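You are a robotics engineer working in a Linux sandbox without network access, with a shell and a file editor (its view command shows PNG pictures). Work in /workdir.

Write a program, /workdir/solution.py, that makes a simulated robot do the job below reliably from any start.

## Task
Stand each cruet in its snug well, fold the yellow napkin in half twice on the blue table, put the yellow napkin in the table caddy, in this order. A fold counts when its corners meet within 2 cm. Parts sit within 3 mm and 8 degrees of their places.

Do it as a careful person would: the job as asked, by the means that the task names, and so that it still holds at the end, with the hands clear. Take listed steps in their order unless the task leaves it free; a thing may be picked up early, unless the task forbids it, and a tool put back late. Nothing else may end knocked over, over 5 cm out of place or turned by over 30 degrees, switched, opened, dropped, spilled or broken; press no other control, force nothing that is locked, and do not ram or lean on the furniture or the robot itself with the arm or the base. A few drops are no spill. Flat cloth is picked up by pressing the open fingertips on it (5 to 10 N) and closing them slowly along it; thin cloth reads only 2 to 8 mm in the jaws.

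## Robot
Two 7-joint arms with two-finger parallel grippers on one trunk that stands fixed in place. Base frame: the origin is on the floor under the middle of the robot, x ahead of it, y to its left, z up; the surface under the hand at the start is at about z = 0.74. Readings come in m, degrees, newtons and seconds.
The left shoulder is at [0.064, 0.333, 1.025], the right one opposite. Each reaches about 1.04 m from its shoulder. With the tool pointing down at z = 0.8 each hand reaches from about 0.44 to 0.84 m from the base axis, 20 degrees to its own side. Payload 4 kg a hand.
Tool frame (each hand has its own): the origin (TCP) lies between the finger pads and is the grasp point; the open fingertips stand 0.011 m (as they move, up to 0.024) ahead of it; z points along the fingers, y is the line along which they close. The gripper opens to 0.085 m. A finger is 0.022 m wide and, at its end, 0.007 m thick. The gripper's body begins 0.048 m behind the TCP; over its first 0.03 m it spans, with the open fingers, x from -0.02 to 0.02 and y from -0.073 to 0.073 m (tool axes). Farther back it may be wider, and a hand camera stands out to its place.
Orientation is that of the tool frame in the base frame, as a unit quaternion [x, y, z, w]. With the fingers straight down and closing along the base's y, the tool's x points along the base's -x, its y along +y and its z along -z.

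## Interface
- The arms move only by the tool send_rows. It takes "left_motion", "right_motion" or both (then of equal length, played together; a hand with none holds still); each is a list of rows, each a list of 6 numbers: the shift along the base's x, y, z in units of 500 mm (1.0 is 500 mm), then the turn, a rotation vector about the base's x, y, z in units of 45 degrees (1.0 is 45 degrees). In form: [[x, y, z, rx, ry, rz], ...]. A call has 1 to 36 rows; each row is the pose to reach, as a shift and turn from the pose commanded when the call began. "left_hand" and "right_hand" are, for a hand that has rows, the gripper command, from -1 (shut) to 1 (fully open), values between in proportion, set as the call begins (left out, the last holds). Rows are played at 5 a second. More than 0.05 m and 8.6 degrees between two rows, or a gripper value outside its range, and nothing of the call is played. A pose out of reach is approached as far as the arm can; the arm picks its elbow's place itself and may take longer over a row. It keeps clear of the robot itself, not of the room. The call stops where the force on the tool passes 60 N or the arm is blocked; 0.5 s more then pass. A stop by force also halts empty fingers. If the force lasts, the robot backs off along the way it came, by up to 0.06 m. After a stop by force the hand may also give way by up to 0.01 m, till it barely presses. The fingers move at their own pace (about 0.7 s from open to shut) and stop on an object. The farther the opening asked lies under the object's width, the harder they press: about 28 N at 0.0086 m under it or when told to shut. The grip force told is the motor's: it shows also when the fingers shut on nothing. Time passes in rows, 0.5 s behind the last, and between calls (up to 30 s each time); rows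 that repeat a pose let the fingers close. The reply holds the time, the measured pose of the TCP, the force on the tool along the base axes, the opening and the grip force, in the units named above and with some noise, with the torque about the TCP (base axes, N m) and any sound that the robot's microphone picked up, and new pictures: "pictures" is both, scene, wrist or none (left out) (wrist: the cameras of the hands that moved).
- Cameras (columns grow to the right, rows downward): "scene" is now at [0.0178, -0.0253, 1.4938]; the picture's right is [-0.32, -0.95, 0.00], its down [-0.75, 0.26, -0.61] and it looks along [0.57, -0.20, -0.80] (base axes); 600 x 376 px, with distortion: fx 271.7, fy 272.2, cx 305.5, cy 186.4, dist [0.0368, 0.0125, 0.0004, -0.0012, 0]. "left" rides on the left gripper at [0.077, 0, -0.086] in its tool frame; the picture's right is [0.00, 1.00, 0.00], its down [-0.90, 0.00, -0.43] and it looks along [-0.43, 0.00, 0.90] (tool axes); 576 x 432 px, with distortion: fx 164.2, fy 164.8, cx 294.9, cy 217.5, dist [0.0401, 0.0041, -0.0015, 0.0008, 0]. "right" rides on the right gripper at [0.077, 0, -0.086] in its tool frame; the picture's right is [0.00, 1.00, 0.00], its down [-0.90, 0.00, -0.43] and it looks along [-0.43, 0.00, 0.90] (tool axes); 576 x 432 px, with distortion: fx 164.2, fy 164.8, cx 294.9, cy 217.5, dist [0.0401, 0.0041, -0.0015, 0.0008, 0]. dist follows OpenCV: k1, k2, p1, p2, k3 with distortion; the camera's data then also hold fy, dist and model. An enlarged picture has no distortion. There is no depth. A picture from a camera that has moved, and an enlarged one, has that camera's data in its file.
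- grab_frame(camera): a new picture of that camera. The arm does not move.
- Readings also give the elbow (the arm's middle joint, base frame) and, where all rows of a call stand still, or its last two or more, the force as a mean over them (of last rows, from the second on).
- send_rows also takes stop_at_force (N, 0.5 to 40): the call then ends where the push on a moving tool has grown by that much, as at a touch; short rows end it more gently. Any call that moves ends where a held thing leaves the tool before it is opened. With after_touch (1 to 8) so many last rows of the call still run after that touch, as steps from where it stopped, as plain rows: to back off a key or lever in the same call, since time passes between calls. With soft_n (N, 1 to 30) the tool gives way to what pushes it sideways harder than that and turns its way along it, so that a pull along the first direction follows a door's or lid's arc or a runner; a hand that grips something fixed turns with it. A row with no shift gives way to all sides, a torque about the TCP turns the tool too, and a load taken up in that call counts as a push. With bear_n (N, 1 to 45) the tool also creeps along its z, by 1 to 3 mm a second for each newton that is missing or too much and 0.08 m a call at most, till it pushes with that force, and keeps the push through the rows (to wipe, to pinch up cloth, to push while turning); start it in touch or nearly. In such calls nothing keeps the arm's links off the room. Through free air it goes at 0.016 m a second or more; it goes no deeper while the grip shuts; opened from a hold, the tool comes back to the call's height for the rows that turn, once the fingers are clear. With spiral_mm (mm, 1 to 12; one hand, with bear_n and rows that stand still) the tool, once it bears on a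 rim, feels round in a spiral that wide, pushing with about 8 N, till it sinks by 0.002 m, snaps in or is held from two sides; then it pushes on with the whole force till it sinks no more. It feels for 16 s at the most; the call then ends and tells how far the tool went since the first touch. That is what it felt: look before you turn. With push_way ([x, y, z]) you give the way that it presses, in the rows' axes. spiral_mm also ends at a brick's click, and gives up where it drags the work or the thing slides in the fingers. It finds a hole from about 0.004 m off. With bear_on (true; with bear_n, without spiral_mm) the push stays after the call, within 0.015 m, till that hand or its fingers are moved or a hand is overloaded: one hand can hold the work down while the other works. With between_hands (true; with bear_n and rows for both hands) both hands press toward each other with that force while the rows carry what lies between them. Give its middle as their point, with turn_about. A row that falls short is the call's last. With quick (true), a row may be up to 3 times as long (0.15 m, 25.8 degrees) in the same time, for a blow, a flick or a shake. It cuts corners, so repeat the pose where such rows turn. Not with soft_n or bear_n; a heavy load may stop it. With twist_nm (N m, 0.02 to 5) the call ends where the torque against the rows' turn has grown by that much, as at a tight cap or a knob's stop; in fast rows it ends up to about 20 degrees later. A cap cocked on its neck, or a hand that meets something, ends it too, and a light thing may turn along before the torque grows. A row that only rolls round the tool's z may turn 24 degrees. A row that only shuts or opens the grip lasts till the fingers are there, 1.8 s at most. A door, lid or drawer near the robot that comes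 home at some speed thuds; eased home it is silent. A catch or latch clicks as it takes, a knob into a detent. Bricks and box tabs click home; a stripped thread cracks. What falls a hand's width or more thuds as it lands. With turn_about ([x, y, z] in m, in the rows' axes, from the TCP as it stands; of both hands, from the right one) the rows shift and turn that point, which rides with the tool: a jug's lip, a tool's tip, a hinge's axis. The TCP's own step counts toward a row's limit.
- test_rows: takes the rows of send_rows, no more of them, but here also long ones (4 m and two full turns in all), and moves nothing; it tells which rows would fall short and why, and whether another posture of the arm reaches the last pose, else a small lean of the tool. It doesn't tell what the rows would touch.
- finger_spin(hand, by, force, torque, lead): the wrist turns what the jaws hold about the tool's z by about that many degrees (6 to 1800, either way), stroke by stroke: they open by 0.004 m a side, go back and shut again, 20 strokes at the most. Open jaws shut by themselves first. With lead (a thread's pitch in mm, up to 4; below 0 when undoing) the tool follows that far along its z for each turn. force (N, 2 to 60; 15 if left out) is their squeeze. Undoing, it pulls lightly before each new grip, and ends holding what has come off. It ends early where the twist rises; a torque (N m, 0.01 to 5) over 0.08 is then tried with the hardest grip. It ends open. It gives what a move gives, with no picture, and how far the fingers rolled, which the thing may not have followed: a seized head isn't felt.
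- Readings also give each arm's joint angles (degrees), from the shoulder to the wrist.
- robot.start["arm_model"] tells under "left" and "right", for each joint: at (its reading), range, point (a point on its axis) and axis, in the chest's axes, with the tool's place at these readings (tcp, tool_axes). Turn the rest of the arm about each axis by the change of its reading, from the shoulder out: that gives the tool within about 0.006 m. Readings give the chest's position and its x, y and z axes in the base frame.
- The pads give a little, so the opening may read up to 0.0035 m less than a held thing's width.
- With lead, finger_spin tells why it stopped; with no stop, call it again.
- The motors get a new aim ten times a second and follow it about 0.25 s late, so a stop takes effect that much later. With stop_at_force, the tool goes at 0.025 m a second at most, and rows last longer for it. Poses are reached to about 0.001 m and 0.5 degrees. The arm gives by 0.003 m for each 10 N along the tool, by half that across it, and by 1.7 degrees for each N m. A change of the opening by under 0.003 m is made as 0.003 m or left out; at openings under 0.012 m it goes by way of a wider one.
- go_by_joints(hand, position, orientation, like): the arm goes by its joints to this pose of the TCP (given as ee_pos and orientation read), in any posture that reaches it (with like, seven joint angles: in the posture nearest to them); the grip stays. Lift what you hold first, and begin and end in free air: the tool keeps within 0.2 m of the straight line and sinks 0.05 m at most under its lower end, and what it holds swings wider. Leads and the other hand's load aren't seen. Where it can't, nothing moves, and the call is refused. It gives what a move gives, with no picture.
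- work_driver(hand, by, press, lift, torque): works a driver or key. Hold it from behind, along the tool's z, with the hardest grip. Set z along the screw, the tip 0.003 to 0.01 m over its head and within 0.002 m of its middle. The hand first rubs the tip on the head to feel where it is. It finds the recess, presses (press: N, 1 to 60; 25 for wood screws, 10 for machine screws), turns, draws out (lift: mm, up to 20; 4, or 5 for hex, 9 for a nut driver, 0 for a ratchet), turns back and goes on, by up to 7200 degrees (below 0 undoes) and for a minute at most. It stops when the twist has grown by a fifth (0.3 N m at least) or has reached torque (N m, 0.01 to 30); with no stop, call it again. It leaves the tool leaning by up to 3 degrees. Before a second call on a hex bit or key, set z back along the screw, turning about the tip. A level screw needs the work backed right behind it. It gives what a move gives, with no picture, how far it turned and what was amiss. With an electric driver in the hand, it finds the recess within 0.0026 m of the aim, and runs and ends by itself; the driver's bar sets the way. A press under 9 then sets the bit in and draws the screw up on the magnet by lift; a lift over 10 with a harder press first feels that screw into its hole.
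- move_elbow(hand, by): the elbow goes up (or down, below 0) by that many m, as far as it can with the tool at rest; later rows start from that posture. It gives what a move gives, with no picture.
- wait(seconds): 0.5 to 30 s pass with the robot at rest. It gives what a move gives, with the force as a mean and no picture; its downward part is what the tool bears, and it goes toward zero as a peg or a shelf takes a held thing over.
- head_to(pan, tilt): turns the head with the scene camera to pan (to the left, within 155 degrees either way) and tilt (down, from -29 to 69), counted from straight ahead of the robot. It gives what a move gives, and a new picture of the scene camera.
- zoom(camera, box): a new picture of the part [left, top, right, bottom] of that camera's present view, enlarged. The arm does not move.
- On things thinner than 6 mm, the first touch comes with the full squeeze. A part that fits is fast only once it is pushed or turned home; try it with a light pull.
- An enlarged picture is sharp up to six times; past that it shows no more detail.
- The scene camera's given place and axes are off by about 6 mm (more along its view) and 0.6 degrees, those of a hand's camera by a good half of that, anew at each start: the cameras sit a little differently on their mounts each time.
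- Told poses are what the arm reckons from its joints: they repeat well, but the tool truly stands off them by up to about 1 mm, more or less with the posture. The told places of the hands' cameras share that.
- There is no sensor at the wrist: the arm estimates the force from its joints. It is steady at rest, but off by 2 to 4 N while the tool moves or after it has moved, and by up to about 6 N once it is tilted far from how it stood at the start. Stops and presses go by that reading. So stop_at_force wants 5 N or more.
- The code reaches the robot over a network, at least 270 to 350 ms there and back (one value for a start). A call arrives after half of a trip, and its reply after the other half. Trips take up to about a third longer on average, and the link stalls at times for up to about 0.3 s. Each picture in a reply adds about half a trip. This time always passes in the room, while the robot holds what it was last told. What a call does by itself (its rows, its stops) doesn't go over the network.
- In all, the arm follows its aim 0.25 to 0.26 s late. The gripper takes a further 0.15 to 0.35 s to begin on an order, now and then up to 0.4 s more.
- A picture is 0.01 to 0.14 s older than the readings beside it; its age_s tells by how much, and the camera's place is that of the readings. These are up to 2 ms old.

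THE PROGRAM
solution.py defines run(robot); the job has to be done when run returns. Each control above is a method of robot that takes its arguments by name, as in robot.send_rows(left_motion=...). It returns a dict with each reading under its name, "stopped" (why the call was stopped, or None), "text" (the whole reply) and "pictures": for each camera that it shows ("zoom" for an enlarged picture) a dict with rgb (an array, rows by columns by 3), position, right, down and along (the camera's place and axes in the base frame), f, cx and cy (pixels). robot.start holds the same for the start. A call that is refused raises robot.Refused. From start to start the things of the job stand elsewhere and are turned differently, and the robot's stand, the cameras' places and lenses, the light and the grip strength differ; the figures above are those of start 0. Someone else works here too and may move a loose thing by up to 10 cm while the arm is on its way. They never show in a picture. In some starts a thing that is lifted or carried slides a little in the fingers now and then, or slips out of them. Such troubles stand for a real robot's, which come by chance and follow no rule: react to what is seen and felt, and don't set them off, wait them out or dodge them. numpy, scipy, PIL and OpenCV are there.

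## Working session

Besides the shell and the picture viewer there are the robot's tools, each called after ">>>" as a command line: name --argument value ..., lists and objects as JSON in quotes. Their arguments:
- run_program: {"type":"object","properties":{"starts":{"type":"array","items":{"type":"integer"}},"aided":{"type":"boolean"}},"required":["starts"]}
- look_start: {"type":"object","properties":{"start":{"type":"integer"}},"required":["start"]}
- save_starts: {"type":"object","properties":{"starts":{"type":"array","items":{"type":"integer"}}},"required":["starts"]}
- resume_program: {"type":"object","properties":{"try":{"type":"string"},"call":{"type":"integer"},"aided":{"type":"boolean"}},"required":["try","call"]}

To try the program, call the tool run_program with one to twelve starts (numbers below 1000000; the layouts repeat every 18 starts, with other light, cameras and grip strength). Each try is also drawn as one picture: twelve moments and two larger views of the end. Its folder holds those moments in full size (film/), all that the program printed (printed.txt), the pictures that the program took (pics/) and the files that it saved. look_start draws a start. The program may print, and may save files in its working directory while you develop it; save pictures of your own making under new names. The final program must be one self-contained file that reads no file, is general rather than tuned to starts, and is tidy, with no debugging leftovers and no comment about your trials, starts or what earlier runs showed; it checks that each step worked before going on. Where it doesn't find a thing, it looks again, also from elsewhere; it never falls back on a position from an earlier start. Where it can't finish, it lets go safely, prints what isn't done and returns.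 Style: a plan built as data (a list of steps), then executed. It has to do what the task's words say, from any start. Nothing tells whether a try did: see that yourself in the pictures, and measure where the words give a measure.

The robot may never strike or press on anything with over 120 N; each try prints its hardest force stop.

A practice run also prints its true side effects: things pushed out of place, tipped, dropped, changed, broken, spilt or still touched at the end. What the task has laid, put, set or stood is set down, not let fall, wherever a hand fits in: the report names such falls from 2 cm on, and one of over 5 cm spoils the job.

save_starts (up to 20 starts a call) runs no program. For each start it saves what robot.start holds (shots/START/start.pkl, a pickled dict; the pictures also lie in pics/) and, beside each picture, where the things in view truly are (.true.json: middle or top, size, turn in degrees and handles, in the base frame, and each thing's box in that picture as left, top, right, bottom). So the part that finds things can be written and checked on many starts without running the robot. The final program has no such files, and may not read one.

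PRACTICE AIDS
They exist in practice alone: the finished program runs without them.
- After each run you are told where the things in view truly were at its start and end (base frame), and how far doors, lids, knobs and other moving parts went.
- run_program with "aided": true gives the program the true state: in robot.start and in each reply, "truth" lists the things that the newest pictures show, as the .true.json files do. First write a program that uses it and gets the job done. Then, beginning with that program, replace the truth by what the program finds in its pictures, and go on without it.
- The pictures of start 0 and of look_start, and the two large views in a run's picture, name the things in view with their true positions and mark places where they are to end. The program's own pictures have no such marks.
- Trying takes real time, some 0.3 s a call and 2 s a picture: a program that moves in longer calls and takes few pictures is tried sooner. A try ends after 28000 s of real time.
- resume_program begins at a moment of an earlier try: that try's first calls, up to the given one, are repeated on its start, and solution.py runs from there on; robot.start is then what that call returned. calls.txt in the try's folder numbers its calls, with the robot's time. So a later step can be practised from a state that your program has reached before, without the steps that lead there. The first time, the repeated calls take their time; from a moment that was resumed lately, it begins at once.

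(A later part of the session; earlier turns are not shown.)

>>> run_program --starts '[418,419,420,421,422,423,424,425,426,427,428,429]' --aided true

```text
start 418: the program ran to its end; ended at 762 s after 294 calls; force stops 0; side effects: none; picture: runs/043_start418/film.png
truly, at the start (base frame, m): table caddy middle [0.666, 0.079, 0.753], turned -94.0 degrees; oil cruet middle [0.708, -0.57, 0.798], turned -90.0 degrees; vinegar cruet middle [0.616, -0.654, 0.793], turned -71.0 degrees; mustard cruet middle [0.601, -0.578, 0.776], turned 17.0 degrees; salt cruet middle [0.775, -0.702, 0.776], turned -100.0 degrees; pepper cruet middle [0.7, -0.647, 0.779], turned -110.0 degrees; herb cruet middle [0.506, -0.512, 0.77], turned 63.0 degrees; yellow napkin middle [0.591, -0.334, 0.749], its own corners [[0.703, -0.172, 0.741], [0.56, -0.191, 0.741], [0.459, -0.492, 0.741], [0.631, -0.468, 0.741]], 47% lying open; blue table top [0.813, -0.26, 0.74], turned -90.0 degrees; table caddy top [0.633, 0.081, 0.747], turned -94.0 degrees; cork tray middle [0.628, -0.61, 0.747], turned -90.0 degrees
truly, at the end (base frame, m): table caddy middle [0.667, 0.079, 0.753], turned -94.0 degrees; oil cruet middle [0.79, 0.187, 0.799], turned -33.0 degrees; vinegar cruet middle [0.786, 0.13, 0.794], turned 31.0 degrees; mustard cruet middle [0.783, 0.078, 0.777], turned 124.0 degrees; salt cruet middle [0.779, 0.031, 0.783], turned 18.0 degrees; pepper cruet middle [0.776, -0.013, 0.78], turned -19.0 degrees; herb cruet middle [0.772, -0.05, 0.777], turned 106.0 degrees; yellow napkin middle [0.634, 0.082, 0.75], its own corners [[0.553, 0.163, 0.749], [0.559, 0.159, 0.748], [0.553, 0.162, 0.751], [0.551, 0.158, 0.749]], 27% lying open; blue table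 top [0.813, -0.26, 0.74], turned -90.0 degrees; table caddy top [0.633, 0.081, 0.747], turned -94.0 degrees
truly, parts that move: radio tuning knob turns from 0 (shut) to 270 (open) degrees: 0 at the start, 0 to 0 on the way, 0 at the end; radio volume knob turns from 0 (shut) to 270 (open) degrees: 0 at the start, 0 to 0 on the way, 0 at the end; right buffet top drawer slides from 0 (shut) to 290 (open) mm: 0 at the start, 0 to 0 on the way, 0 at the end
fold [353, 170] c1-c0 [-1, -6, 0] c2-c3 [-4, -6, 0]
fold [183, 180] c1-c0 [5, -6, -1] c2-c3 [-2, 6, 1] c3-c0 [-3, -7, 0] spread 11
fold [179, 175] c1-c0 [6, -4, -1] c2-c3 [2, 4, 2] c3-c0 [-2, -5, 0] spread 8
Done: the cruets stand in their wells and the folded napkin lies in the caddy.

start 419: the program ran to its end; ended at 827 s after 329 calls; force stops 0; side effects: none; picture: runs/043_start419/film.png
truly, at the start (base frame, m): table caddy middle [0.631, -0.041, 0.753], turned -88.0 degrees; oil cruet middle [0.674, -0.697, 0.798], turned 51.0 degrees; vinegar cruet middle [0.662, -0.781, 0.793], turned 142.0 degrees; mustard cruet middle [0.603, -0.684, 0.776], turned -93.0 degrees; salt cruet middle [0.581, -0.783, 0.782], turned -155.0 degrees; pepper cruet middle [0.553, -0.702, 0.779], turned 148.0 degrees; herb cruet middle [0.485, -0.76, 0.776], turned -151.0 degrees; yellow napkin middle [0.559, -0.442, 0.749], its own corners [[0.68, -0.286, 0.741], [0.531, -0.298, 0.741], [0.422, -0.596, 0.741], [0.593, -0.578, 0.741]], 48% lying open; blue table top [0.763, -0.36, 0.74], turned -90.0 degrees; table caddy top [0.597, -0.042, 0.747], turned -88.0 degrees; cork tray middle [0.601, -0.724, 0.747], turned -93.0 degrees
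truly, at the end (base frame, m): table caddy middle [0.631, -0.041, 0.753], turned -88.0 degrees; oil cruet middle [0.741, 0.081, 0.799], turned 137.0 degrees; vinegar cruet middle [0.743, 0.022, 0.794], turned -123.0 degrees; mustard cruet middle [0.746, -0.029, 0.777], turned 29.0 degrees; salt cruet middle [0.748, -0.077, 0.783], turned -25.0 degrees; pepper cruet middle [0.749, -0.12, 0.78], turned -118.0 degrees; herb cruet middle [0.75, -0.157, 0.777], turned -88.0 degrees; yellow napkin middle [0.593, -0.039, 0.75], its own corners [[0.509, 0.041, 0.749], [0.515, 0.037, 0.748], [0.512, 0.036, 0.751], [0.512, 0.036, 0.75]], 27% lying open; blue table top [0.763, -0.36, 0.74], turned -90.0 degrees; table caddy top [0.597, -0.042, 0.747], turned -88.0 degrees; cork tray middle [0.601, -0.724, 0.747], turned -93.0 degrees
truly, parts that move: radio tuning knob turns from 0 (shut) to 270 (open) degrees: 0 at the start, 0 to 0 on the way, 0 at the end; radio volume knob turns from 0 (shut) to 270 (open) degrees: 0 at the start, 0 to 0 on the way, 0 at the end; right buffet top drawer slides from 0 (shut) to 290 (open) mm: 0 at the start, 0 to 0 on the way, 0 at the end
stand cruet 6 of 6 in its well: the oil cruet slipped out of the fingers
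fold [348, 171] c1-c0 [4, -6, 1] c2-c3 [1, -5, 1]
fold [180, 179] c1-c0 [7, -6, -1] c2-c3 [-3, 1, 1] c3-c0 [-1, -6, 1] spread 11
fold [175, 174] c1-c0 [6, -4, -1] c2-c3 [0, 0, 1] c3-c0 [3, -5, 1] spread 7
Done: the cruets stand in their wells and the folded napkin lies in the caddy.

start 420: the program ran to its end; ended at 1078 s after 421 calls; force stops 0; side effects: none; picture: runs/043_start420/film.png
truly, at the start (base frame, m): table caddy middle [0.659, 0.04, 0.753], turned -177.0 degrees; oil cruet middle [0.708, -0.57, 0.798], turned -90.0 degrees; vinegar cruet middle [0.681, -0.665, 0.793], turned 90.0 degrees; mustard cruet middle [0.521, -0.594, 0.776], turned 151.0 degrees; salt cruet middle [0.64, -0.588, 0.782], turned 1.0 degrees; pepper cruet middle [0.576, -0.597, 0.779], turned -14.0 degrees; herb cruet middle [0.614, -0.671, 0.776], turned -133.0 degrees; yellow napkin middle [0.652, -0.314, 0.749], its own corners [[0.757, -0.147, 0.741], [0.614, -0.173, 0.741], [0.527, -0.478, 0.741], [0.699, -0.447, 0.741]], 47% lying open; blue table top [0.813, -0.26, 0.74], turned -90.0 degrees; table caddy top [0.657, 0.074, 0.747], turned -177.0 degrees; cork tray middle [0.628, -0.61, 0.747], turned -90.0 degrees
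truly, at the end (base frame, m): table caddy middle [0.713, 0.068, 0.753], turned -167.0 degrees; oil cruet middle [0.852, -0.017, 0.799], turned -22.0 degrees; vinegar cruet middle [0.796, -0.03, 0.794], turned 139.0 degrees; mustard cruet middle [0.746, -0.041, 0.777], turned -155.0 degrees; salt cruet middle [0.698, -0.053, 0.783], turned -25.0 degrees; pepper cruet middle [0.661, -0.062, 0.78], turned -12.0 degrees; herb cruet middle [0.621, -0.072, 0.777], turned -60.0 degrees; yellow napkin middle [0.7, 0.101, 0.756], its own corners [[0.609, 0.16, 0.756], [0.616, 0.15, 0.75], [0.61, 0.164, 0.777], [0.607, 0.159, 0.772]], 25% lying open; blue table top [0.813, -0.26, 0.74], turned -90.0 degrees; table caddy top [0.705, 0.101, 0.747], turned -167.0 degrees
truly, parts that move: radio tuning knob turns from 0 (shut) to 270 (open) degrees: 0 at the start, 0 to 0 on the way, 0 at the end; radio volume knob turns from 0 (shut) to 270 (open) degrees: 0 at the start, 0 to 0 on the way, 0 at the end
stand cruet 2 of 6 in its well: the hand does not get the pepper cruet over its place
stand cruet 2 of 6 in its well: the pepper cruet is no longer where it was
stand cruet 3 of 6 in its well: the salt cruet meets something above its well
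stand cruet 3 of 6 in its well: the salt cruet is no longer where it was
fold [354, 170] c1-c0 [9, -1, 1] c2-c3 [-4, -2, 2]
fold [180, 177] c1-c0 [2, -10, 0] c2-c3 [1, 5, 1] c3-c0 [-5, -7, 1] spread 10
fold [178, 171] c1-c0 [7, -10, -6] c2-c3 [3, 5, 5] c3-c0 [-2, -1, 16] spread 31
Done: the cruets stand in their wells and the folded napkin lies in the caddy.

start 421: the program ran to its end; ended at 557 s after 192 calls; force stops 0; side effects: none; picture: runs/043_start421/film.png
truly, at the start (base frame, m): table caddy middle [0.701, 0.062, 0.753], turned 9.0 degrees; oil cruet middle [0.535, -0.587, 0.798], turned -52.0 degrees; vinegar cruet middle [0.732, -0.665, 0.793], turned -170.0 degrees; mustard cruet middle [0.628, -0.57, 0.776], turned -90.0 degrees; salt cruet middle [0.659, -0.635, 0.782], turned -91.0 degrees; pepper cruet middle [0.611, -0.626, 0.779], turned -79.0 degrees; herb cruet middle [0.493, -0.708, 0.77], turned -156.0 degrees; yellow napkin middle [0.61, -0.348, 0.749], its own corners [[0.731, -0.193, 0.741], [0.584, -0.205, 0.741], [0.474, -0.503, 0.741], [0.645, -0.484, 0.741]], 47% lying open; blue table top [0.813, -0.26, 0.74], turned -90.0 degrees; table caddy top [0.706, 0.029, 0.747], turned 9.0 degrees; cork tray middle [0.628, -0.61, 0.747], turned -90.0 degrees
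truly, at the end (base frame, m): table caddy middle [0.701, 0.062, 0.753], turned 9.0 degrees; oil cruet middle [0.535, -0.587, 0.798], turned -52.0 degrees; vinegar cruet middle [0.732, -0.665, 0.793], turned -170.0 degrees; mustard cruet middle [0.628, -0.57, 0.776], turned -90.0 degrees; salt cruet middle [0.659, -0.635, 0.782], turned -91.0 degrees; pepper cruet middle [0.766, 0.187, 0.78], turned -69.0 degrees; herb cruet middle [0.804, 0.195, 0.777], turned -80.0 degrees; yellow napkin middle [0.61, -0.348, 0.749], its own corners [[0.731, -0.193, 0.741], [0.584, -0.205, 0.741], [0.474, -0.503, 0.741], [0.645, -0.484, 0.741]], 47% lying open; blue table top [0.813, -0.26, 0.74], turned -90.0 degrees; table caddy top [0.706, 0.029, 0.747], turned 9.0 degrees; cork tray middle [0.628, -0.61, 0.747], turned -90.0 degrees
truly, parts that move: radio tuning knob turns from 0 (shut) to 270 (open) degrees: 0 at the start, 0 to 0 on the way, 0 at the end; radio volume knob turns from 0 (shut) to 270 (open) degrees: 0 at the start, 0 to 0 on the way, 0 at the end; right buffet top drawer slides from 0 (shut) to 290 (open) mm: 0 at the start, 0 to 0 on the way, 0 at the end
stand cruet 3 of 6 in its well: the salt cruet is no longer where it was
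stand cruet 3 of 6 in its well: the salt cruet is no longer where it was
stand cruet 3 of 6 in its well: the salt cruet is no longer where it was
stand cruet 3 of 6 in its well: the salt cruet is no longer where it was
stand cruet 3 of 6 in its well: the salt cruet is no longer where it was
stand cruet 3 of 6 in its well: the salt cruet is no longer where it was
stand cruet 3 of 6 in its well: the salt cruet is no longer where it was
stand cruet 3 of 6 in its well: the salt cruet is no longer where it was
Not done: stand cruet 3 of 6 in its well; stand cruet 4 of 6 in its well; stand cruet 5 of 6 in its well; stand cruet 6 of 6 in its well; find the napkin; fold the napkin in half; check the first fold; turn the folded napkin; fold the napkin in half again; check the second fold; put the napkin in the caddy; check the napkin in the caddy; take the hands away

start 422: the program ran to its end; ended at 801 s after 323 calls; force stops 0; side effects: none; picture: runs/043_start422/film.png
truly, at the start (base frame, m): table caddy middle [0.663, 0.056, 0.753], turned -89.0 degrees; oil cruet middle [0.712, -0.573, 0.798], turned -18.0 degrees; vinegar cruet middle [0.655, -0.641, 0.793], turned -103.0 degrees; mustard cruet middle [0.616, -0.579, 0.776], turned 133.0 degrees; salt cruet middle [0.51, -0.562, 0.782], turned -61.0 degrees; pepper cruet middle [0.521, -0.606, 0.779], turned -160.0 degrees; herb cruet middle [0.562, -0.647, 0.776], turned -74.0 degrees; yellow napkin middle [0.64, -0.369, 0.753], its own corners [[0.714, -0.186, 0.741], [0.578, -0.238, 0.741], [0.584, -0.543, 0.747], [0.73, -0.485, 0.755]], 43% lying open; blue table top [0.813, -0.26, 0.74], turned -90.0 degrees; table caddy top [0.629, 0.055, 0.747], turned -89.0 degrees; cork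 tray middle [0.628, -0.587, 0.747], turned -74.0 degrees
truly, at the end (base frame, m): table caddy middle [0.663, 0.056, 0.753], turned -89.0 degrees; oil cruet middle [0.775, 0.175, 0.799], turned 7.0 degrees; vinegar cruet middle [0.777, 0.117, 0.794], turned 3.0 degrees; mustard cruet middle [0.778, 0.064, 0.777], turned -175.0 degrees; salt cruet middle [0.78, 0.016, 0.783], turned 76.0 degrees; pepper cruet middle [0.78, -0.027, 0.78], turned -9.0 degrees; herb cruet middle [0.781, -0.064, 0.777], turned -22.0 degrees; yellow napkin middle [0.618, 0.054, 0.75], its own corners [[0.538, 0.136, 0.748], [0.538, 0.127, 0.748], [0.543, 0.137, 0.75], [0.538, 0.131, 0.75]], 27% lying open; blue table top [0.813, -0.26, 0.74], turned -90.0 degrees; table caddy top [0.629, 0.055, 0.747], turned -89.0 degrees
truly, parts that move: radio tuning knob turns from 0 (shut) to 270 (open) degrees: 0 at the start, 0 to 0 on the way, 0 at the end; radio volume knob turns from 0 (shut) to 270 (open) degrees: 0 at the start, 0 to 0 on the way, 0 at the end; right buffet top drawer slides from 0 (shut) to 290 (open) mm: 0 at the start, 0 to 0 on the way, 0 at the end
stand cruet 4 of 6 in its well: the vinegar cruet has shifted in the fingers
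fold [362, 173] c1-c0 [3, -2, 1] c2-c3 [-5, -3, 1]
fold [184, 182] c1-c0 [3, -10, -1] c2-c3 [2, 7, 1] c3-c0 [-3, -7, 0] spread 11
fold [176, 174] c1-c0 [0, -9, 0] c2-c3 [5, 6, 0] c3-c0 [0, -5, 2] spread 11
Done: the cruets stand in their wells and the folded napkin lies in the caddy.

start 423: the program ran to its end; ended at 792 s after 305 calls; force stops 0; side effects: none; picture: runs/043_start423/film.png
truly, at the start (base frame, m): table caddy middle [0.667, 0.086, 0.753], turned -92.0 degrees; oil cruet middle [0.65, -0.57, 0.798], turned -36.0 degrees; vinegar cruet middle [0.737, -0.649, 0.793], turned -171.0 degrees; mustard cruet middle [0.55, -0.606, 0.776], turned 7.0 degrees; salt cruet middle [0.532, -0.554, 0.782], turned -77.0 degrees; pepper cruet middle [0.485, -0.603, 0.773], turned -162.0 degrees; herb cruet middle [0.648, -0.65, 0.776], turned 21.0 degrees; yellow napkin middle [0.704, -0.313, 0.75], its own corners [[0.841, -0.172, 0.741], [0.701, -0.168, 0.741], [0.552, -0.451, 0.741], [0.723, -0.453, 0.741]], 46% lying open; blue table top [0.813, -0.26, 0.74], turned -90.0 degrees; table caddy top [0.634, 0.087, 0.747], turned -92.0 degrees; cork tray middle [0.644, -0.611, 0.747], turned -87.0 degrees
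truly, at the end (base frame, m): table caddy middle [0.667, 0.086, 0.753], turned -92.0 degrees; oil cruet middle [0.787, 0.198, 0.799], turned 22.0 degrees; vinegar cruet middle [0.784, 0.139, 0.794], turned -70.0 degrees; mustard cruet middle [0.784, 0.088, 0.777], turned 85.0 degrees; salt cruet middle [0.782, 0.04, 0.783], turned 56.0 degrees; pepper cruet middle [0.78, -0.002, 0.78], turned -55.0 degrees; herb cruet middle [0.779, -0.04, 0.777], turned 87.0 degrees; yellow napkin middle [0.626, 0.087, 0.75], its own corners [[0.55, 0.172, 0.748], [0.551, 0.163, 0.748], [0.556, 0.173, 0.751], [0.549, 0.173, 0.75]], 27% lying open; blue table top [0.813, -0.26, 0.74], turned -90.0 degrees; table caddy top [0.634, 0.087, 0.747], turned -92.0 degrees
truly, parts that move: radio tuning knob turns from 0 (shut) to 270 (open) degrees: 0 at the start, 0 to 0 on the way, 0 at the end; radio volume knob turns from 0 (shut) to 270 (open) degrees: 0 at the start, 0 to 0 on the way, 0 at the end; right buffet top drawer slides from 0 (shut) to 290 (open) mm: 0 at the start, 0 to 0 on the way, 0 at the end
stand cruet 3 of 6 in its well: the mustard cruet is no longer where it was
fold [355, 171] c1-c0 [6, -2, 1] c2-c3 [-1, 1, 0]
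fold [182, 180] c1-c0 [2, -12, 0] c2-c3 [4, 2, 2] c3-c0 [-4, -1, 1] spread 13
fold [197, 175] c1-c0 [1, -9, 0] c2-c3 [7, 0, 1] c3-c0 [-1, 1, 2] spread 12
Done: the cruets stand in their wells and the folded napkin lies in the caddy.

start 424: the program ran to its end; ended at 805 s after 316 calls; force stops 0; side effects: none; picture: runs/043_start424/film.png
truly, at the start (base frame, m): table caddy middle [0.622, -0.005, 0.753], turned -94.0 degrees; oil cruet middle [0.727, -0.587, 0.798], turned 83.0 degrees; vinegar cruet middle [0.711, -0.664, 0.793], turned -89.0 degrees; mustard cruet middle [0.645, -0.617, 0.776], turned 98.0 degrees; salt cruet middle [0.644, -0.681, 0.782], turned -34.0 degrees; pepper cruet middle [0.55, -0.586, 0.779], turned -89.0 degrees; herb cruet middle [0.489, -0.598, 0.77], turned -150.0 degrees; yellow napkin middle [0.616, -0.415, 0.751], its own corners [[0.705, -0.239, 0.742], [0.566, -0.279, 0.741], [0.564, -0.583, 0.75], [0.684, -0.545, 0.748]], 44% lying open; blue table top [0.813, -0.31, 0.74], turned -90.0 degrees; table caddy top [0.588, -0.003, 0.747], turned -94.0 degrees; cork tray middle [0.631, -0.625, 0.747], turned -89.0 degrees
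truly, at the end (base frame, m): table caddy middle [0.621, -0.01, 0.753], turned -96.0 degrees; oil cruet middle [0.748, 0.094, 0.799], turned 156.0 degrees; vinegar cruet middle [0.74, 0.036, 0.794], turned -8.0 degrees; mustard cruet middle [0.736, -0.015, 0.777], turned -157.0 degrees; salt cruet middle [0.732, -0.063, 0.783], turned 86.0 degrees; pepper cruet middle [0.727, -0.106, 0.78], turned 9.0 degrees; herb cruet middle [0.724, -0.142, 0.777], turned -103.0 degrees; yellow napkin middle [0.576, -0.005, 0.75], its own corners [[0.508, 0.087, 0.749], [0.508, 0.078, 0.748], [0.514, 0.086, 0.751], [0.507, 0.087, 0.749]], 27% lying open; blue table top [0.813, -0.31, 0.74], turned -90.0 degrees; table caddy top [0.588, -0.007, 0.747], turned -96.0 degrees
truly, parts that move: radio tuning knob turns from 0 (shut) to 270 (open) degrees: 0 at the start, 0 to 0 on the way, 0 at the end; radio volume knob turns from 0 (shut) to 270 (open) degrees: 0 at the start, 0 to 0 on the way, 0 at the end
stand cruet 3 of 6 in its well: the salt cruet meets something above its well
fold [352, 172] c1-c0 [7, -4, 1] c2-c3 [-1, 2, 0]
fold [179, 178] c1-c0 [1, -11, 0] c2-c3 [5, 3, 1] c3-c0 [-5, -4, 1] spread 11
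fold [175, 175] c1-c0 [0, -9, -1] c2-c3 [7, -1, 2] c3-c0 [-1, 0, 0] spread 10
Done: the cruets stand in their wells and the folded napkin lies in the caddy.

start 425: the program ran to its end; ended at 704 s after 288 calls; force stops 0; side effects: none; picture: runs/043_start425/film.png
truly, at the start (base frame, m): table caddy middle [0.619, -0.042, 0.753], turned -177.0 degrees; oil cruet middle [0.681, -0.695, 0.798], turned -93.0 degrees; vinegar cruet middle [0.659, -0.792, 0.793], turned -32.0 degrees; mustard cruet middle [0.576, -0.707, 0.776], turned 85.0 degrees; salt cruet middle [0.575, -0.759, 0.782], turned 64.0 degrees; pepper cruet middle [0.499, -0.668, 0.779], turned -146.0 degrees; herb cruet middle [0.482, -0.79, 0.776], turned 4.0 degrees; yellow napkin middle [0.602, -0.414, 0.749], its own corners [[0.707, -0.247, 0.741], [0.565, -0.273, 0.741], [0.477, -0.578, 0.741], [0.65, -0.547, 0.741]], 47% lying open; blue table top [0.763, -0.36, 0.74], turned -90.0 degrees; table caddy top [0.617, -0.008, 0.747], turned -177.0 degrees
truly, at the end (base frame, m): table caddy middle [0.619, -0.041, 0.753], turned -177.0 degrees; oil cruet middle [0.74, -0.15, 0.799], turned -28.0 degrees; vinegar cruet middle [0.684, -0.153, 0.794], turned 19.0 degrees; mustard cruet middle [0.63, -0.156, 0.777], turned 133.0 degrees; salt cruet middle [0.583, -0.158, 0.783], turned 143.0 degrees; pepper cruet middle [0.541, -0.161, 0.78], turned -106.0 degrees; herb cruet middle [0.503, -0.162, 0.777], turned 72.0 degrees; yellow napkin middle [0.61, -0.002, 0.75], its own corners [[0.527, 0.077, 0.749], [0.53, 0.07, 0.748], [0.529, 0.075, 0.751], [0.526, 0.07, 0.749]], 27% lying open; blue table top [0.763, -0.36, 0.74], turned -90.0 degrees; table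 caddy top [0.618, -0.008, 0.747], turned -177.0 degrees; cork tray middle [0.598, -0.73, 0.747], turned -93.0 degrees
truly, parts that move: radio tuning knob turns from 0 (shut) to 270 (open) degrees: 0 at the start, 0 to 0 on the way, 0 at the end
fold [355, 170] c1-c0 [2, -3, 1] c2-c3 [-9, -5, 1]
fold [183, 179] c1-c0 [3, -9, -1] c2-c3 [0, 8, 2] c3-c0 [-6, -9, -1] spread 12
fold [177, 175] c1-c0 [3, -7, -1] c2-c3 [3, 5, 2] c3-c0 [-1, -7, 0] spread 8
Done: the cruets stand in their wells and the folded napkin lies in the caddy.

start 426: the program ran to its end; ended at 753 s after 313 calls; force stops 0; side effects: none; picture: runs/043_start426/film.png
truly, at the start (base frame, m): table caddy middle [0.613, -0.018, 0.753], turned -91.0 degrees; oil cruet middle [0.714, -0.583, 0.798], turned -84.0 degrees; vinegar cruet middle [0.723, -0.663, 0.793], turned -84.0 degrees; mustard cruet middle [0.557, -0.594, 0.776], turned 136.0 degrees; salt cruet middle [0.664, -0.678, 0.782], turned 102.0 degrees; pepper cruet middle [0.485, -0.643, 0.773], turned 59.0 degrees; herb cruet middle [0.596, -0.686, 0.776], turned 21.0 degrees; yellow napkin middle [0.652, -0.364, 0.749], its own corners [[0.757, -0.197, 0.741], [0.614, -0.223, 0.741], [0.527, -0.528, 0.741], [0.699, -0.497, 0.741]], 47% lying open; blue table top [0.813, -0.31, 0.74], turned -90.0 degrees; table caddy top [0.579, -0.018, 0.747], turned -91.0 degrees; cork tray middle [0.639, -0.632, 0.747], turned -84.0 degrees
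truly, at the end (base frame, m): table caddy middle [0.611, -0.016, 0.753], turned -92.0 degrees; oil cruet middle [0.731, 0.096, 0.799], turned -6.0 degrees; vinegar cruet middle [0.729, 0.038, 0.794], turned -17.0 degrees; mustard cruet middle [0.727, -0.014, 0.777], turned -108.0 degrees; salt cruet middle [0.726, -0.061, 0.783], turned -152.0 degrees; pepper cruet middle [0.723, -0.104, 0.78], turned 174.0 degrees; herb cruet middle [0.723, -0.142, 0.777], turned 70.0 degrees; yellow napkin middle [0.568, -0.014, 0.75], its own corners [[0.493, 0.071, 0.748], [0.492, 0.064, 0.748], [0.494, 0.068, 0.751], [0.491, 0.064, 0.749]], 27% lying open; blue table top [0.813, -0.31, 0.74], turned -90.0 degrees; table caddy top [0.578, -0.015, 0.747], turned -92.0 degrees
truly, parts that move: radio tuning knob turns from 0 (shut) to 270 (open) degrees: 0 at the start, 0 to 0 on the way, 0 at the end; radio volume knob turns from 0 (shut) to 270 (open) degrees: 0 at the start, 0 to 0 on the way, 0 at the end
stand cruet 5 of 6 in its well: the vinegar cruet has shifted in the fingers
fold [354, 169] c1-c0 [1, -3, 1] c2-c3 [-6, -3, 3]
fold [181, 180] c1-c0 [1, -8, 0] c2-c3 [1, 6, 2] c3-c0 [-4, -8, 0] spread 9
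fold [233, 201] c1-c0 [-1, -7, 0] c2-c3 [3, 4, 2] c3-c0 [-2, -7, 1] spread 7
Done: the cruets stand in their wells and the folded napkin lies in the caddy.

start 427: the program ran to its end; ended at 874 s after 338 calls; force stops 0; side effects: none; picture: runs/043_start427/film.png
truly, at the start (base frame, m): table caddy middle [0.68, 0.06, 0.753], turned -176.0 degrees; oil cruet middle [0.71, -0.559, 0.798], turned 120.0 degrees; vinegar cruet middle [0.723, -0.652, 0.793], turned -74.0 degrees; mustard cruet middle [0.645, -0.597, 0.776], turned 153.0 degrees; salt cruet middle [0.618, -0.677, 0.782], turned 63.0 degrees; pepper cruet middle [0.539, -0.689, 0.779], turned -7.0 degrees; herb cruet middle [0.536, -0.56, 0.77], turned -141.0 degrees; yellow napkin middle [0.666, -0.368, 0.749], its own corners [[0.773, -0.203, 0.741], [0.632, -0.226, 0.741], [0.539, -0.53, 0.741], [0.71, -0.503, 0.741]], 47% lying open; blue table top [0.813, -0.26, 0.74], turned -90.0 degrees; table caddy top [0.677, 0.094, 0.747], turned -176.0 degrees; cork tray middle [0.635, -0.635, 0.747], turned -74.0 degrees
truly, at the end (base frame, m): table caddy middle [0.68, 0.06, 0.753], turned -176.0 degrees; oil cruet middle [0.805, -0.045, 0.799], turned 171.0 degrees; vinegar cruet middle [0.747, -0.05, 0.794], turned -17.0 degrees; mustard cruet middle [0.695, -0.053, 0.777], turned -172.0 degrees; salt cruet middle [0.647, -0.056, 0.783], turned 105.0 degrees; pepper cruet middle [0.604, -0.061, 0.78], turned 41.0 degrees; herb cruet middle [0.568, -0.063, 0.777], turned -88.0 degrees; yellow napkin middle [0.671, 0.099, 0.75], its own corners [[0.585, 0.176, 0.749], [0.588, 0.169, 0.748], [0.59, 0.174, 0.751], [0.586, 0.172, 0.75]], 26% lying open; blue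 table top [0.813, -0.26, 0.74], turned -90.0 degrees; table caddy top [0.677, 0.094, 0.747], turned -176.0 degrees
truly, parts that move: radio tuning knob turns from 0 (shut) to 270 (open) degrees: 0 at the start, 0 to 0 on the way, 0 at the end
stand cruet 6 of 6 in its well: the oil cruet slipped out of the fingers
stand cruet 6 of 6 in its well: the oil cruet has shifted in the fingers
fold [351, 171] c1-c0 [8, -4, 1] c2-c3 [-2, -3, 1]
fold [178, 177] c1-c0 [4, -8, -1] c2-c3 [1, 4, 1] c3-c0 [-3, -7, 0] spread 9
fold [214, 195] c1-c0 [3, -7, -1] c2-c3 [4, 2, 1] c3-c0 [1, -4, 1] spread 8
Done: the cruets stand in their wells and the folded napkin lies in the caddy.

start 428: the program ran to its end; ended at 723 s after 295 calls; force stops 0; side effects: none; picture: runs/043_start428/film.png
truly, at the start (base frame, m): table caddy middle [0.674, 0.017, 0.753], turned -99.0 degrees; oil cruet middle [0.716, -0.596, 0.798], turned -82.0 degrees; vinegar cruet middle [0.727, -0.675, 0.793], turned -82.0 degrees; mustard cruet middle [0.637, -0.607, 0.776], turned -82.0 degrees; salt cruet middle [0.668, -0.69, 0.782], turned -122.0 degrees; pepper cruet middle [0.529, -0.606, 0.779], turned -109.0 degrees; herb cruet middle [0.608, -0.692, 0.776], turned -157.0 degrees; yellow napkin middle [0.649, -0.391, 0.749], its own corners [[0.748, -0.221, 0.741], [0.6, -0.252, 0.741], [0.534, -0.561, 0.741], [0.7, -0.521, 0.741]], 47% lying open; blue table top [0.813, -0.31, 0.74], turned -90.0 degrees; table caddy top [0.641, 0.022, 0.747], turned -99.0 degrees; cork tray middle [0.642, -0.647, 0.747], turned -82.0 degrees
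truly, at the end (base frame, m): table caddy middle [0.674, 0.017, 0.753], turned -99.0 degrees; oil cruet middle [0.807, 0.113, 0.799], turned -15.0 degrees; vinegar cruet middle [0.797, 0.056, 0.794], turned -20.0 degrees; mustard cruet middle [0.789, 0.004, 0.777], turned 21.0 degrees; salt cruet middle [0.781, -0.044, 0.783], turned -22.0 degrees; pepper cruet middle [0.773, -0.085, 0.78], turned 1.0 degrees; herb cruet middle [0.768, -0.121, 0.777], turned -107.0 degrees; yellow napkin middle [0.632, 0.022, 0.75], its own corners [[0.567, 0.115, 0.749], [0.567, 0.106, 0.748], [0.573, 0.117, 0.751], [0.569, 0.114, 0.75]], 27% lying open; blue table top [0.813, -0.31, 0.74], turned -90.0 degrees; table caddy top [0.641, 0.022, 0.747], turned -99.0 degrees
truly, parts that move: radio tuning knob turns from 0 (shut) to 270 (open) degrees: 0 at the start, 0 to 0 on the way, 0 at the end; radio volume knob turns from 0 (shut) to 270 (open) degrees: 0 at the start, 0 to 0 on the way, 0 at the end; right buffet top drawer slides from 0 (shut) to 290 (open) mm: 0 at the start, 0 to 0 on the way, 0 at the end
fold [354, 169] c1-c0 [2, -2, 1] c2-c3 [-5, -3, 1]
fold [182, 180] c1-c0 [2, -10, 0] c2-c3 [1, 6, 2] c3-c0 [-2, -1, 1] spread 16
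fold [176, 175] c1-c0 [0, -9, -1] c2-c3 [4, 3, 1] c3-c0 [2, -1, 1] spread 13
Done: the cruets stand in their wells and the folded napkin lies in the caddy.

start 429: the program ran to its end; ended at 776 s after 310 calls; force stops 0; side effects: none; picture: runs/043_start429/film.png
truly, at the start (base frame, m): table caddy middle [0.616, 0.079, 0.753], turned 82.0 degrees; oil cruet middle [0.708, -0.57, 0.798], turned -90.0 degrees; vinegar cruet middle [0.723, -0.654, 0.793], turned -103.0 degrees; mustard cruet middle [0.628, -0.57, 0.776], turned -90.0 degrees; salt cruet middle [0.628, -0.65, 0.782], turned -90.0 degrees; pepper cruet middle [0.582, -0.668, 0.779], turned -164.0 degrees; herb cruet middle [0.729, -0.512, 0.77], turned -23.0 degrees; yellow napkin middle [0.652, -0.314, 0.749], its own corners [[0.757, -0.147, 0.741], [0.614, -0.173, 0.741], [0.527, -0.478, 0.741], [0.699, -0.447, 0.741]], 47% lying open; blue table top [0.813, -0.26, 0.74], turned -90.0 degrees; table caddy top [0.649, 0.075, 0.747], turned 82.0 degrees
truly, at the end (base frame, m): table caddy middle [0.616, 0.079, 0.753], turned 82.0 degrees; oil cruet middle [0.487, -0.021, 0.799], turned -4.0 degrees; vinegar cruet middle [0.495, 0.036, 0.794], turned -36.0 degrees; mustard cruet middle [0.502, 0.088, 0.777], turned -9.0 degrees; salt cruet middle [0.508, 0.136, 0.783], turned 4.0 degrees; pepper cruet middle [0.514, 0.178, 0.78], turned -85.0 degrees; herb cruet middle [0.518, 0.215, 0.777], turned 97.0 degrees; yellow napkin middle [0.646, 0.063, 0.75], its own corners [[0.552, -0.005, 0.748], [0.561, -0.005, 0.748], [0.555, -0.002, 0.752], [0.557, -0.006, 0.749]], 27% lying open; blue table top [0.813, -0.26, 0.74], turned -90.0 degrees; table caddy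 top [0.649, 0.075, 0.747], turned 82.0 degrees
truly, parts that move: radio tuning knob turns from 0 (shut) to 270 (open) degrees: 0 at the start, 0 to 0 on the way, 0 at the end; radio volume knob turns from 0 (shut) to 270 (open) degrees: 0 at the start, 0 to 0 on the way, 0 at the end
stand cruet 2 of 6 in its well: the pepper cruet has shifted in the fingers
fold [355, 172] c1-c0 [7, -3, 1] c2-c3 [-3, -4, 3]
fold [182, 178] c1-c0 [4, -9, -1] c2-c3 [0, 4, 1] c3-c0 [-4, -8, 0] spread 10
fold [177, 170] c1-c0 [9, 0, 0] c2-c3 [-2, 4, 3] c3-c0 [5, -1, 1] spread 9
Done: the cruets stand in their wells and the folded napkin lies in the caddy.
```

```bash
cd /workdir && grep -nE "PLAN|sight|refit|match|R FAIL" runs/043_start421/log.txt | sed -n 1,60p | cut -c1-190; grep -nE "refit .* 0\.[0-5]" runs/043_*/log.txt | cut -c1-160 | head -40; ls runs/043_start421/v*salt*.pkl | head -8
```

```text
34:match mustard 0.96 Stance(foot=array([ 0.6301, -0.569 ,  0.7469]), axis=array([ 0.0001, -0.0001,  1.    ])) False err [2.1 1.  0.9]
35:match vinegar 0.91 Stance(foot=array([ 0.7332, -0.6676,  0.7463]), axis=array([ 0.0001, -0.0003,  1.    ])) False err [ 1.2 -2.6  0.8]
36:match herb 0.89 Stance(foot=array([ 0.4905, -0.706 ,  0.74  ]), axis=array([ 0., -0.,  1.])) False err [-2.5  2.  -0. ]
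37:match pepper 0.85 Stance(foot=array([ 0.6119, -0.6258,  0.7464]), axis=array([-0.0001,  0.0001,  1.    ])) False err [0.9 0.2 0.4]
38:match salt 0.84 Stance(foot=array([ 0.6605, -0.6358,  0.7467]), axis=array([-0.0002, -0.0002,  1.    ])) False err [ 1.4 -0.8  0.7]
39:match oil 0.82 Stance(foot=array([ 0.5356, -0.5841,  0.7465]), axis=array([-0.0001, -0.0001,  1.    ])) False err [0.6 2.9 1. ]
40:match pepper 0.69 Stance(foot=array([ 0.6652, -0.6385,  0.7459]), axis=array([ 0., -0.,  1.])) True err [ 54.2 -12.5  -0.1]
41:PLAN herb 0.043 46
45:sight herb 0.88 0.85 [ 3.2344 -3.7174  0.0035] err [ 0.7 -1.7  0. ]
48:refit herb 0.54 [ 1.054  -3.2644 -0.0047] err [ 1.8 -4.9 -0. ]
51:refit herb 0.68 [-4.9541 -2.3213  0.0021] err [-3.2 -7.3  0. ]
54:refit herb 0.65 [1.0494 1.5107 0.0029] err [ 3.8 -1.4  0. ]
71:sight herb 0.84 0.76 [-2.1529 -4.1121  0.0172] err [ 0.5 -0.7  0. ]
72:PLAN pepper 0.0063 38
77:sight pepper 0.91 0.92 [ 0.0723 -1.1013  0.0363] err [ 1.  -0.9  0.4]
80:refit pepper 1.0 [-3.4035  2.2725  0.0467] err [-2.4  1.4  0.4]
83:refit pepper 0.68 [-0.0825 -1.1884  0.0718] err [-2.5  0.2  0.5]
86:refit pepper 0.72 [-0.2799  0.4202  0.0584] err [-2.7 -0.2  0.5]
101:sight pepper 0.95 0.68 [ 3.7164 -0.2889  0.0388] err [0.6 0.1 0. ]
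102:PLAN salt 0.0134 38
107:sight salt 1.03 0.83 [-1.0601  0.2222  0.0823] err [ 0.4 -0.6  0.8]
110:refit salt 1.0 [-1.156   3.4739  0.0638] err [-0.8  2.9  0.8]
113:refit salt 0.5 [-0.7634 -0.4084  0.1025] err [-1.5  2.5  0.9]
114:R FAIL stand cruet 3 of 6 in its well the salt cruet is no longer where it was
125:match salt 0.83 Stance(foot=array([ 0.66  , -0.6352,  0.7465]), axis=array([-0.0001, -0.0004,  1.    ])) False err [ 1.  -0.2  0.5]
126:PLAN salt 0.0126 38
130:sight salt 1.03 0.8 [-0.6037 -0.5797  0.0816] err [ 0.4 -0.8  0.6]
133:refit salt 0.98 [-1.4141  3.4864  0.0657] err [-1.   2.7  0.7]
136:refit salt 0.5 [-0.4531 -0.4202  0.1013] err [-1.4  2.3  0.8]
137:R FAIL stand cruet 3 of 6 in its well the salt cruet is no longer where it was
148:match salt 0.82 Stance(foot=array([ 0.66  , -0.6351,  0.7463]), axis=array([-0.0001, -0.0003,  1.    ])) False err [ 1.  -0.1  0.3]
149:PLAN salt 0.0125 38
153:sight salt 1.03 0.84 [-0.5837 -0.7905  0.0838] err [ 0.4 -0.9  0.4]
156:refit salt 1.0 [-1.3228  3.8071  0.0641] err [-0.9  2.9  0.5]
159:refit salt 0.44 [-0.8033 -0.5645  0.0936] err [-1.7  2.3  0.6]
160:R FAIL stand cruet 3 of 6 in its well the salt cruet is no longer where it was
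171:match salt 0.82 Stance(foot=array([ 0.6602, -0.635 ,  0.7464]), axis=array([-0.0002, -0.0003,  1.    ])) False err [ 1.2 -0.   0.4]
172:PLAN salt 0.0126 38
176:sight salt 1.01 0.8 [-0.6903 -0.7384  0.0694] err [ 0.5 -0.8  0.4]
179:refit salt 0.98 [-1.5756  3.6367  0.0663] err [-1.1  2.9  0.5]
182:refit salt 0.4 [-0.7329 -0.2967  0.0933] err [-1.8  2.6  0.6]
183:R FAIL stand cruet 3 of 6 in its well the salt cruet is no longer where it was
194:match salt 0.82 Stance(foot=array([ 0.66  , -0.635 ,  0.7466]), axis=array([-0.0001, -0.0003,  1.    ])) False err [1.  0.  0.6]
195:PLAN salt 0.0125 38
199:sight salt 1.03 0.85 [-0.5189 -0.5885  0.0792] err [ 0.5 -0.6  0.7]
202:refit salt 0.98 [-1.1     3.4351  0.0657] err [-0.6  2.9  0.8]
205:refit salt 0.48 [-0.9598 -0.6168  0.1025] err [-1.6  2.3  0.9]
206:R FAIL stand cruet 3 of 6 in its well the salt cruet is no longer where it was
217:match salt 0.84 Stance(foot=array([ 0.6601, -0.6348,  0.7465]), axis=array([-0.    , -0.0004,  1.    ])) False err [1.1 0.2 0.5]
218:PLAN salt 0.0124 38
222:sight salt 1.02 0.8 [-0.601  -0.8786  0.0724] err [ 0.5 -0.7  0.6]
225:refit salt 1.0 [-1.3195  3.4491  0.0609] err [-0.9  2.7  0.7]
228:refit salt 0.5 [-0.682  -0.5731  0.1036] err [-1.5  2.2  0.8]
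229:R FAIL stand cruet 3 of 6 in its well the salt cruet is no longer where it was
240:match salt 0.83 Stance(foot=array([ 0.6602, -0.6349,  0.7463]), axis=array([-0.    , -0.0003,  1.    ])) False err [1.2 0.1 0.3]
241:PLAN salt 0.0125 38
245:sight salt 1.01 0.81 [-0.7216 -0.9594  0.0771] err [ 0.4 -0.9  0.4]
248:refit salt 0.98 [-1.2168  3.6697  0.0664] err [-0.8  2.8  0.5]
251:refit salt 0.42 [-0.7316 -0.5077  0.094 ] err [-1.5  2.3  0.6]
252:R FAIL stand cruet 3 of 6 in its well the salt cruet is no longer where it was
runs/043_start418/log.txt:48:refit herb 0.98 [0.593  1.3398 0.0052] err [0.8 1.9 0.3]
runs/043_start418/log.txt:51:refit herb 0.93 [ 0.2836  0.0226 -0.0278] err [1.1 2.  0.2]
runs/043_start418/log.txt:54:refit herb 0.62 [ 1.4453 -1.3908  0.028 ] err [ 2.2 -0.4  0.3]
runs/043_start418/log.txt:77:refit pepper 0.86 [ 0.1923  1.5311 -0.0234] err [0.3 2.1 0.2]
runs/043_start418/log.txt:80:refit pepper 0.82 [ 0.2421 -0.074  -0.0262] err [0.5 2.  0.2]
runs/043_start418/log.txt:83:refit pepper 0.83 [ 0.6784  2.5496 -0.0141] err [1.  2.6 0.2]
runs/043_start418/log.txt:109:refit salt 0.91 [1.1378 1.1546 0.0044] err [ 1.6  2.3 -0.2]
runs/043_start418/log.txt:112:refit salt 0.9 [-0.2123 -0.2659  0.0863] err [ 1.4  2.1 -0.1]
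runs/043_start418/log.txt:115:refit salt 0.84 [1.6463 2.2476 0.0862] err [ 1.3  1.6 -0.1]
runs/043_start418/log.txt:140:refit mustard 1.0 [ 0.9955  1.4584 -0.0096] err [1.2 2.1 0.1]
runs/043_start418/log.txt:143:refit mustard 0.96 [ 0.1767 -0.4173  0.0507] err [1.4 1.6 0.2]
runs/043_start418/log.txt:146:refit mustard 0.91 [1.4585 1.94   0.0524] err [1.7 2.  0.2]
runs/043_start418/log.txt:170:refit oil 1.0 [ 0.536   1.7088 -0.0028] err [ 1.1  2.3 -0.1]
runs/043_start418/log.txt:173:refit oil 0.95 [-0.1859 -0.6473  0.0058] err [ 0.9  1.7 -0.1]
runs/043_start418/log.txt:176:refit oil 0.9 [0.8976 1.2255 0.0068] err [ 1.   1.5 -0.1]
runs/043_start418/log.txt:199:refit vinegar 0.91 [ 1.5742  1.6195 -0.0333] err [1.1 2.2 0.1]
runs/043_start419/log.txt:49:refit herb 0.93 [0.7812 1.9202 0.0057] err [0.  2.7 0.1]
runs/043_start419/log.txt:52:refit herb 0.87 [ 0.0406  0.1484 -0.0402] err [0.1 2.9 0.1]
runs/043_start419/log.txt:55:refit herb 0.64 [ 0.37   -0.6955  0.0053] err [-0.6  0.   0.1]
runs/043_start419/log.txt:78:refit pepper 0.79 [-0.7917  1.9341 -0.0457] err [-1.1  2.8  0.2]
runs/043_start419/log.txt:81:refit pepper 0.8 [ 0.0105 -0.0964 -0.0511] err [-1.1  2.7  0.2]
runs/043_start419/log.txt:84:refit pepper 0.64 [0.9242 0.6554 0.0825] err [-0.1  1.4  0.3]
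runs/043_start419/log.txt:107:refit salt 0.98 [ 1.566   1.5653 -0.0481] err [0.4 2.7 0.5]
runs/043_start419/log.txt:110:refit salt 0.9 [-0.0837  0.1819 -0.1435] err [0.3 2.9 0.4]
runs/043_start419/log.txt:113:refit salt 0.92 [ 1.263   1.512  -0.1376] err [0.7 2.2 0.4]
runs/043_start419/log.txt:166:refit vinegar 0.88 [ 0.3962  2.2765 -0.0861] err [-0.2  3.   0.3]
runs/043_start419/log.txt:169:refit vinegar 0.74 [-0.6979 -0.3733 -0.1199] err [-0.9  2.7  0.2]
runs/043_start419/log.txt:172:refit vinegar 0.77 [ 0.3795  1.976  -0.1301] err [-0.9  3.   0.2]
runs/043_start419/log.txt:224:refit oil 1.0 [ 0.8182  2.2412 -0.08  ] err [0.1 3.1 0.2]
runs/043_start419/log.txt:227:refit oil 0.79 [-0.7516 -0.8057 -0.162 ] err [-0.6  2.3  0.1]
runs/043_start419/log.txt:230:refit oil 0.7 [ 0.4287  1.9953 -0.1213] err [-0.4  2.1  0.1]
runs/043_start420/log.txt:47:refit herb 0.93 [-0.5326  0.4059  0.0006] err [-1.4 -0.5  0.2]
runs/043_start420/log.txt:50:refit herb 0.92 [-0.1168 -0.072   0.0193] err [-1.6 -0.6  0.2]
runs/043_start420/log.txt:53:refit herb 0.91 [-0.5274 -0.7259  0.028 ] err [-1.  -0.2  0.2]
runs/043_start420/log.txt:76:refit pepper 0.85 [-0.5295  0.4715 -0.0019] err [-1.5 -0.5  0.3]
runs/043_start420/log.txt:79:refit pepper 0.92 [-0.2231 -0.1171  0.0482] err [-1.7 -0.7  0.3]
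runs/043_start420/log.txt:82:refit pepper 0.76 [-0.3341 -0.6061  0.0523] err [-1.8 -0.2  0.3]
runs/043_start420/log.txt:154:refit pepper 0.56 [ 3.2087  1.4804 -0.0178] err [-7.5 -0.6 -3.8]
runs/043_start420/log.txt:157:refit pepper 0.67 [-4.2521 -2.3719  0.0144] err [-10.9  -9.5  -3.8]
runs/043_start420/log.txt:173:refit pepper 0.78 [ 0.5548 -0.1666 -0.0052] err [-6.8  9.1 -0. ]
runs/043_start421/v075_salt_hover.pkl
runs/043_start421/v077_salt_near.pkl
runs/043_start421/v079_salt_open.pkl
runs/043_start421/v091_salt_hover.pkl
runs/043_start421/v093_salt_near.pkl
runs/043_start421/v095_salt_open.pkl
runs/043_start421/v107_salt_hover.pkl
runs/043_start421/v109_salt_near.pkl
```

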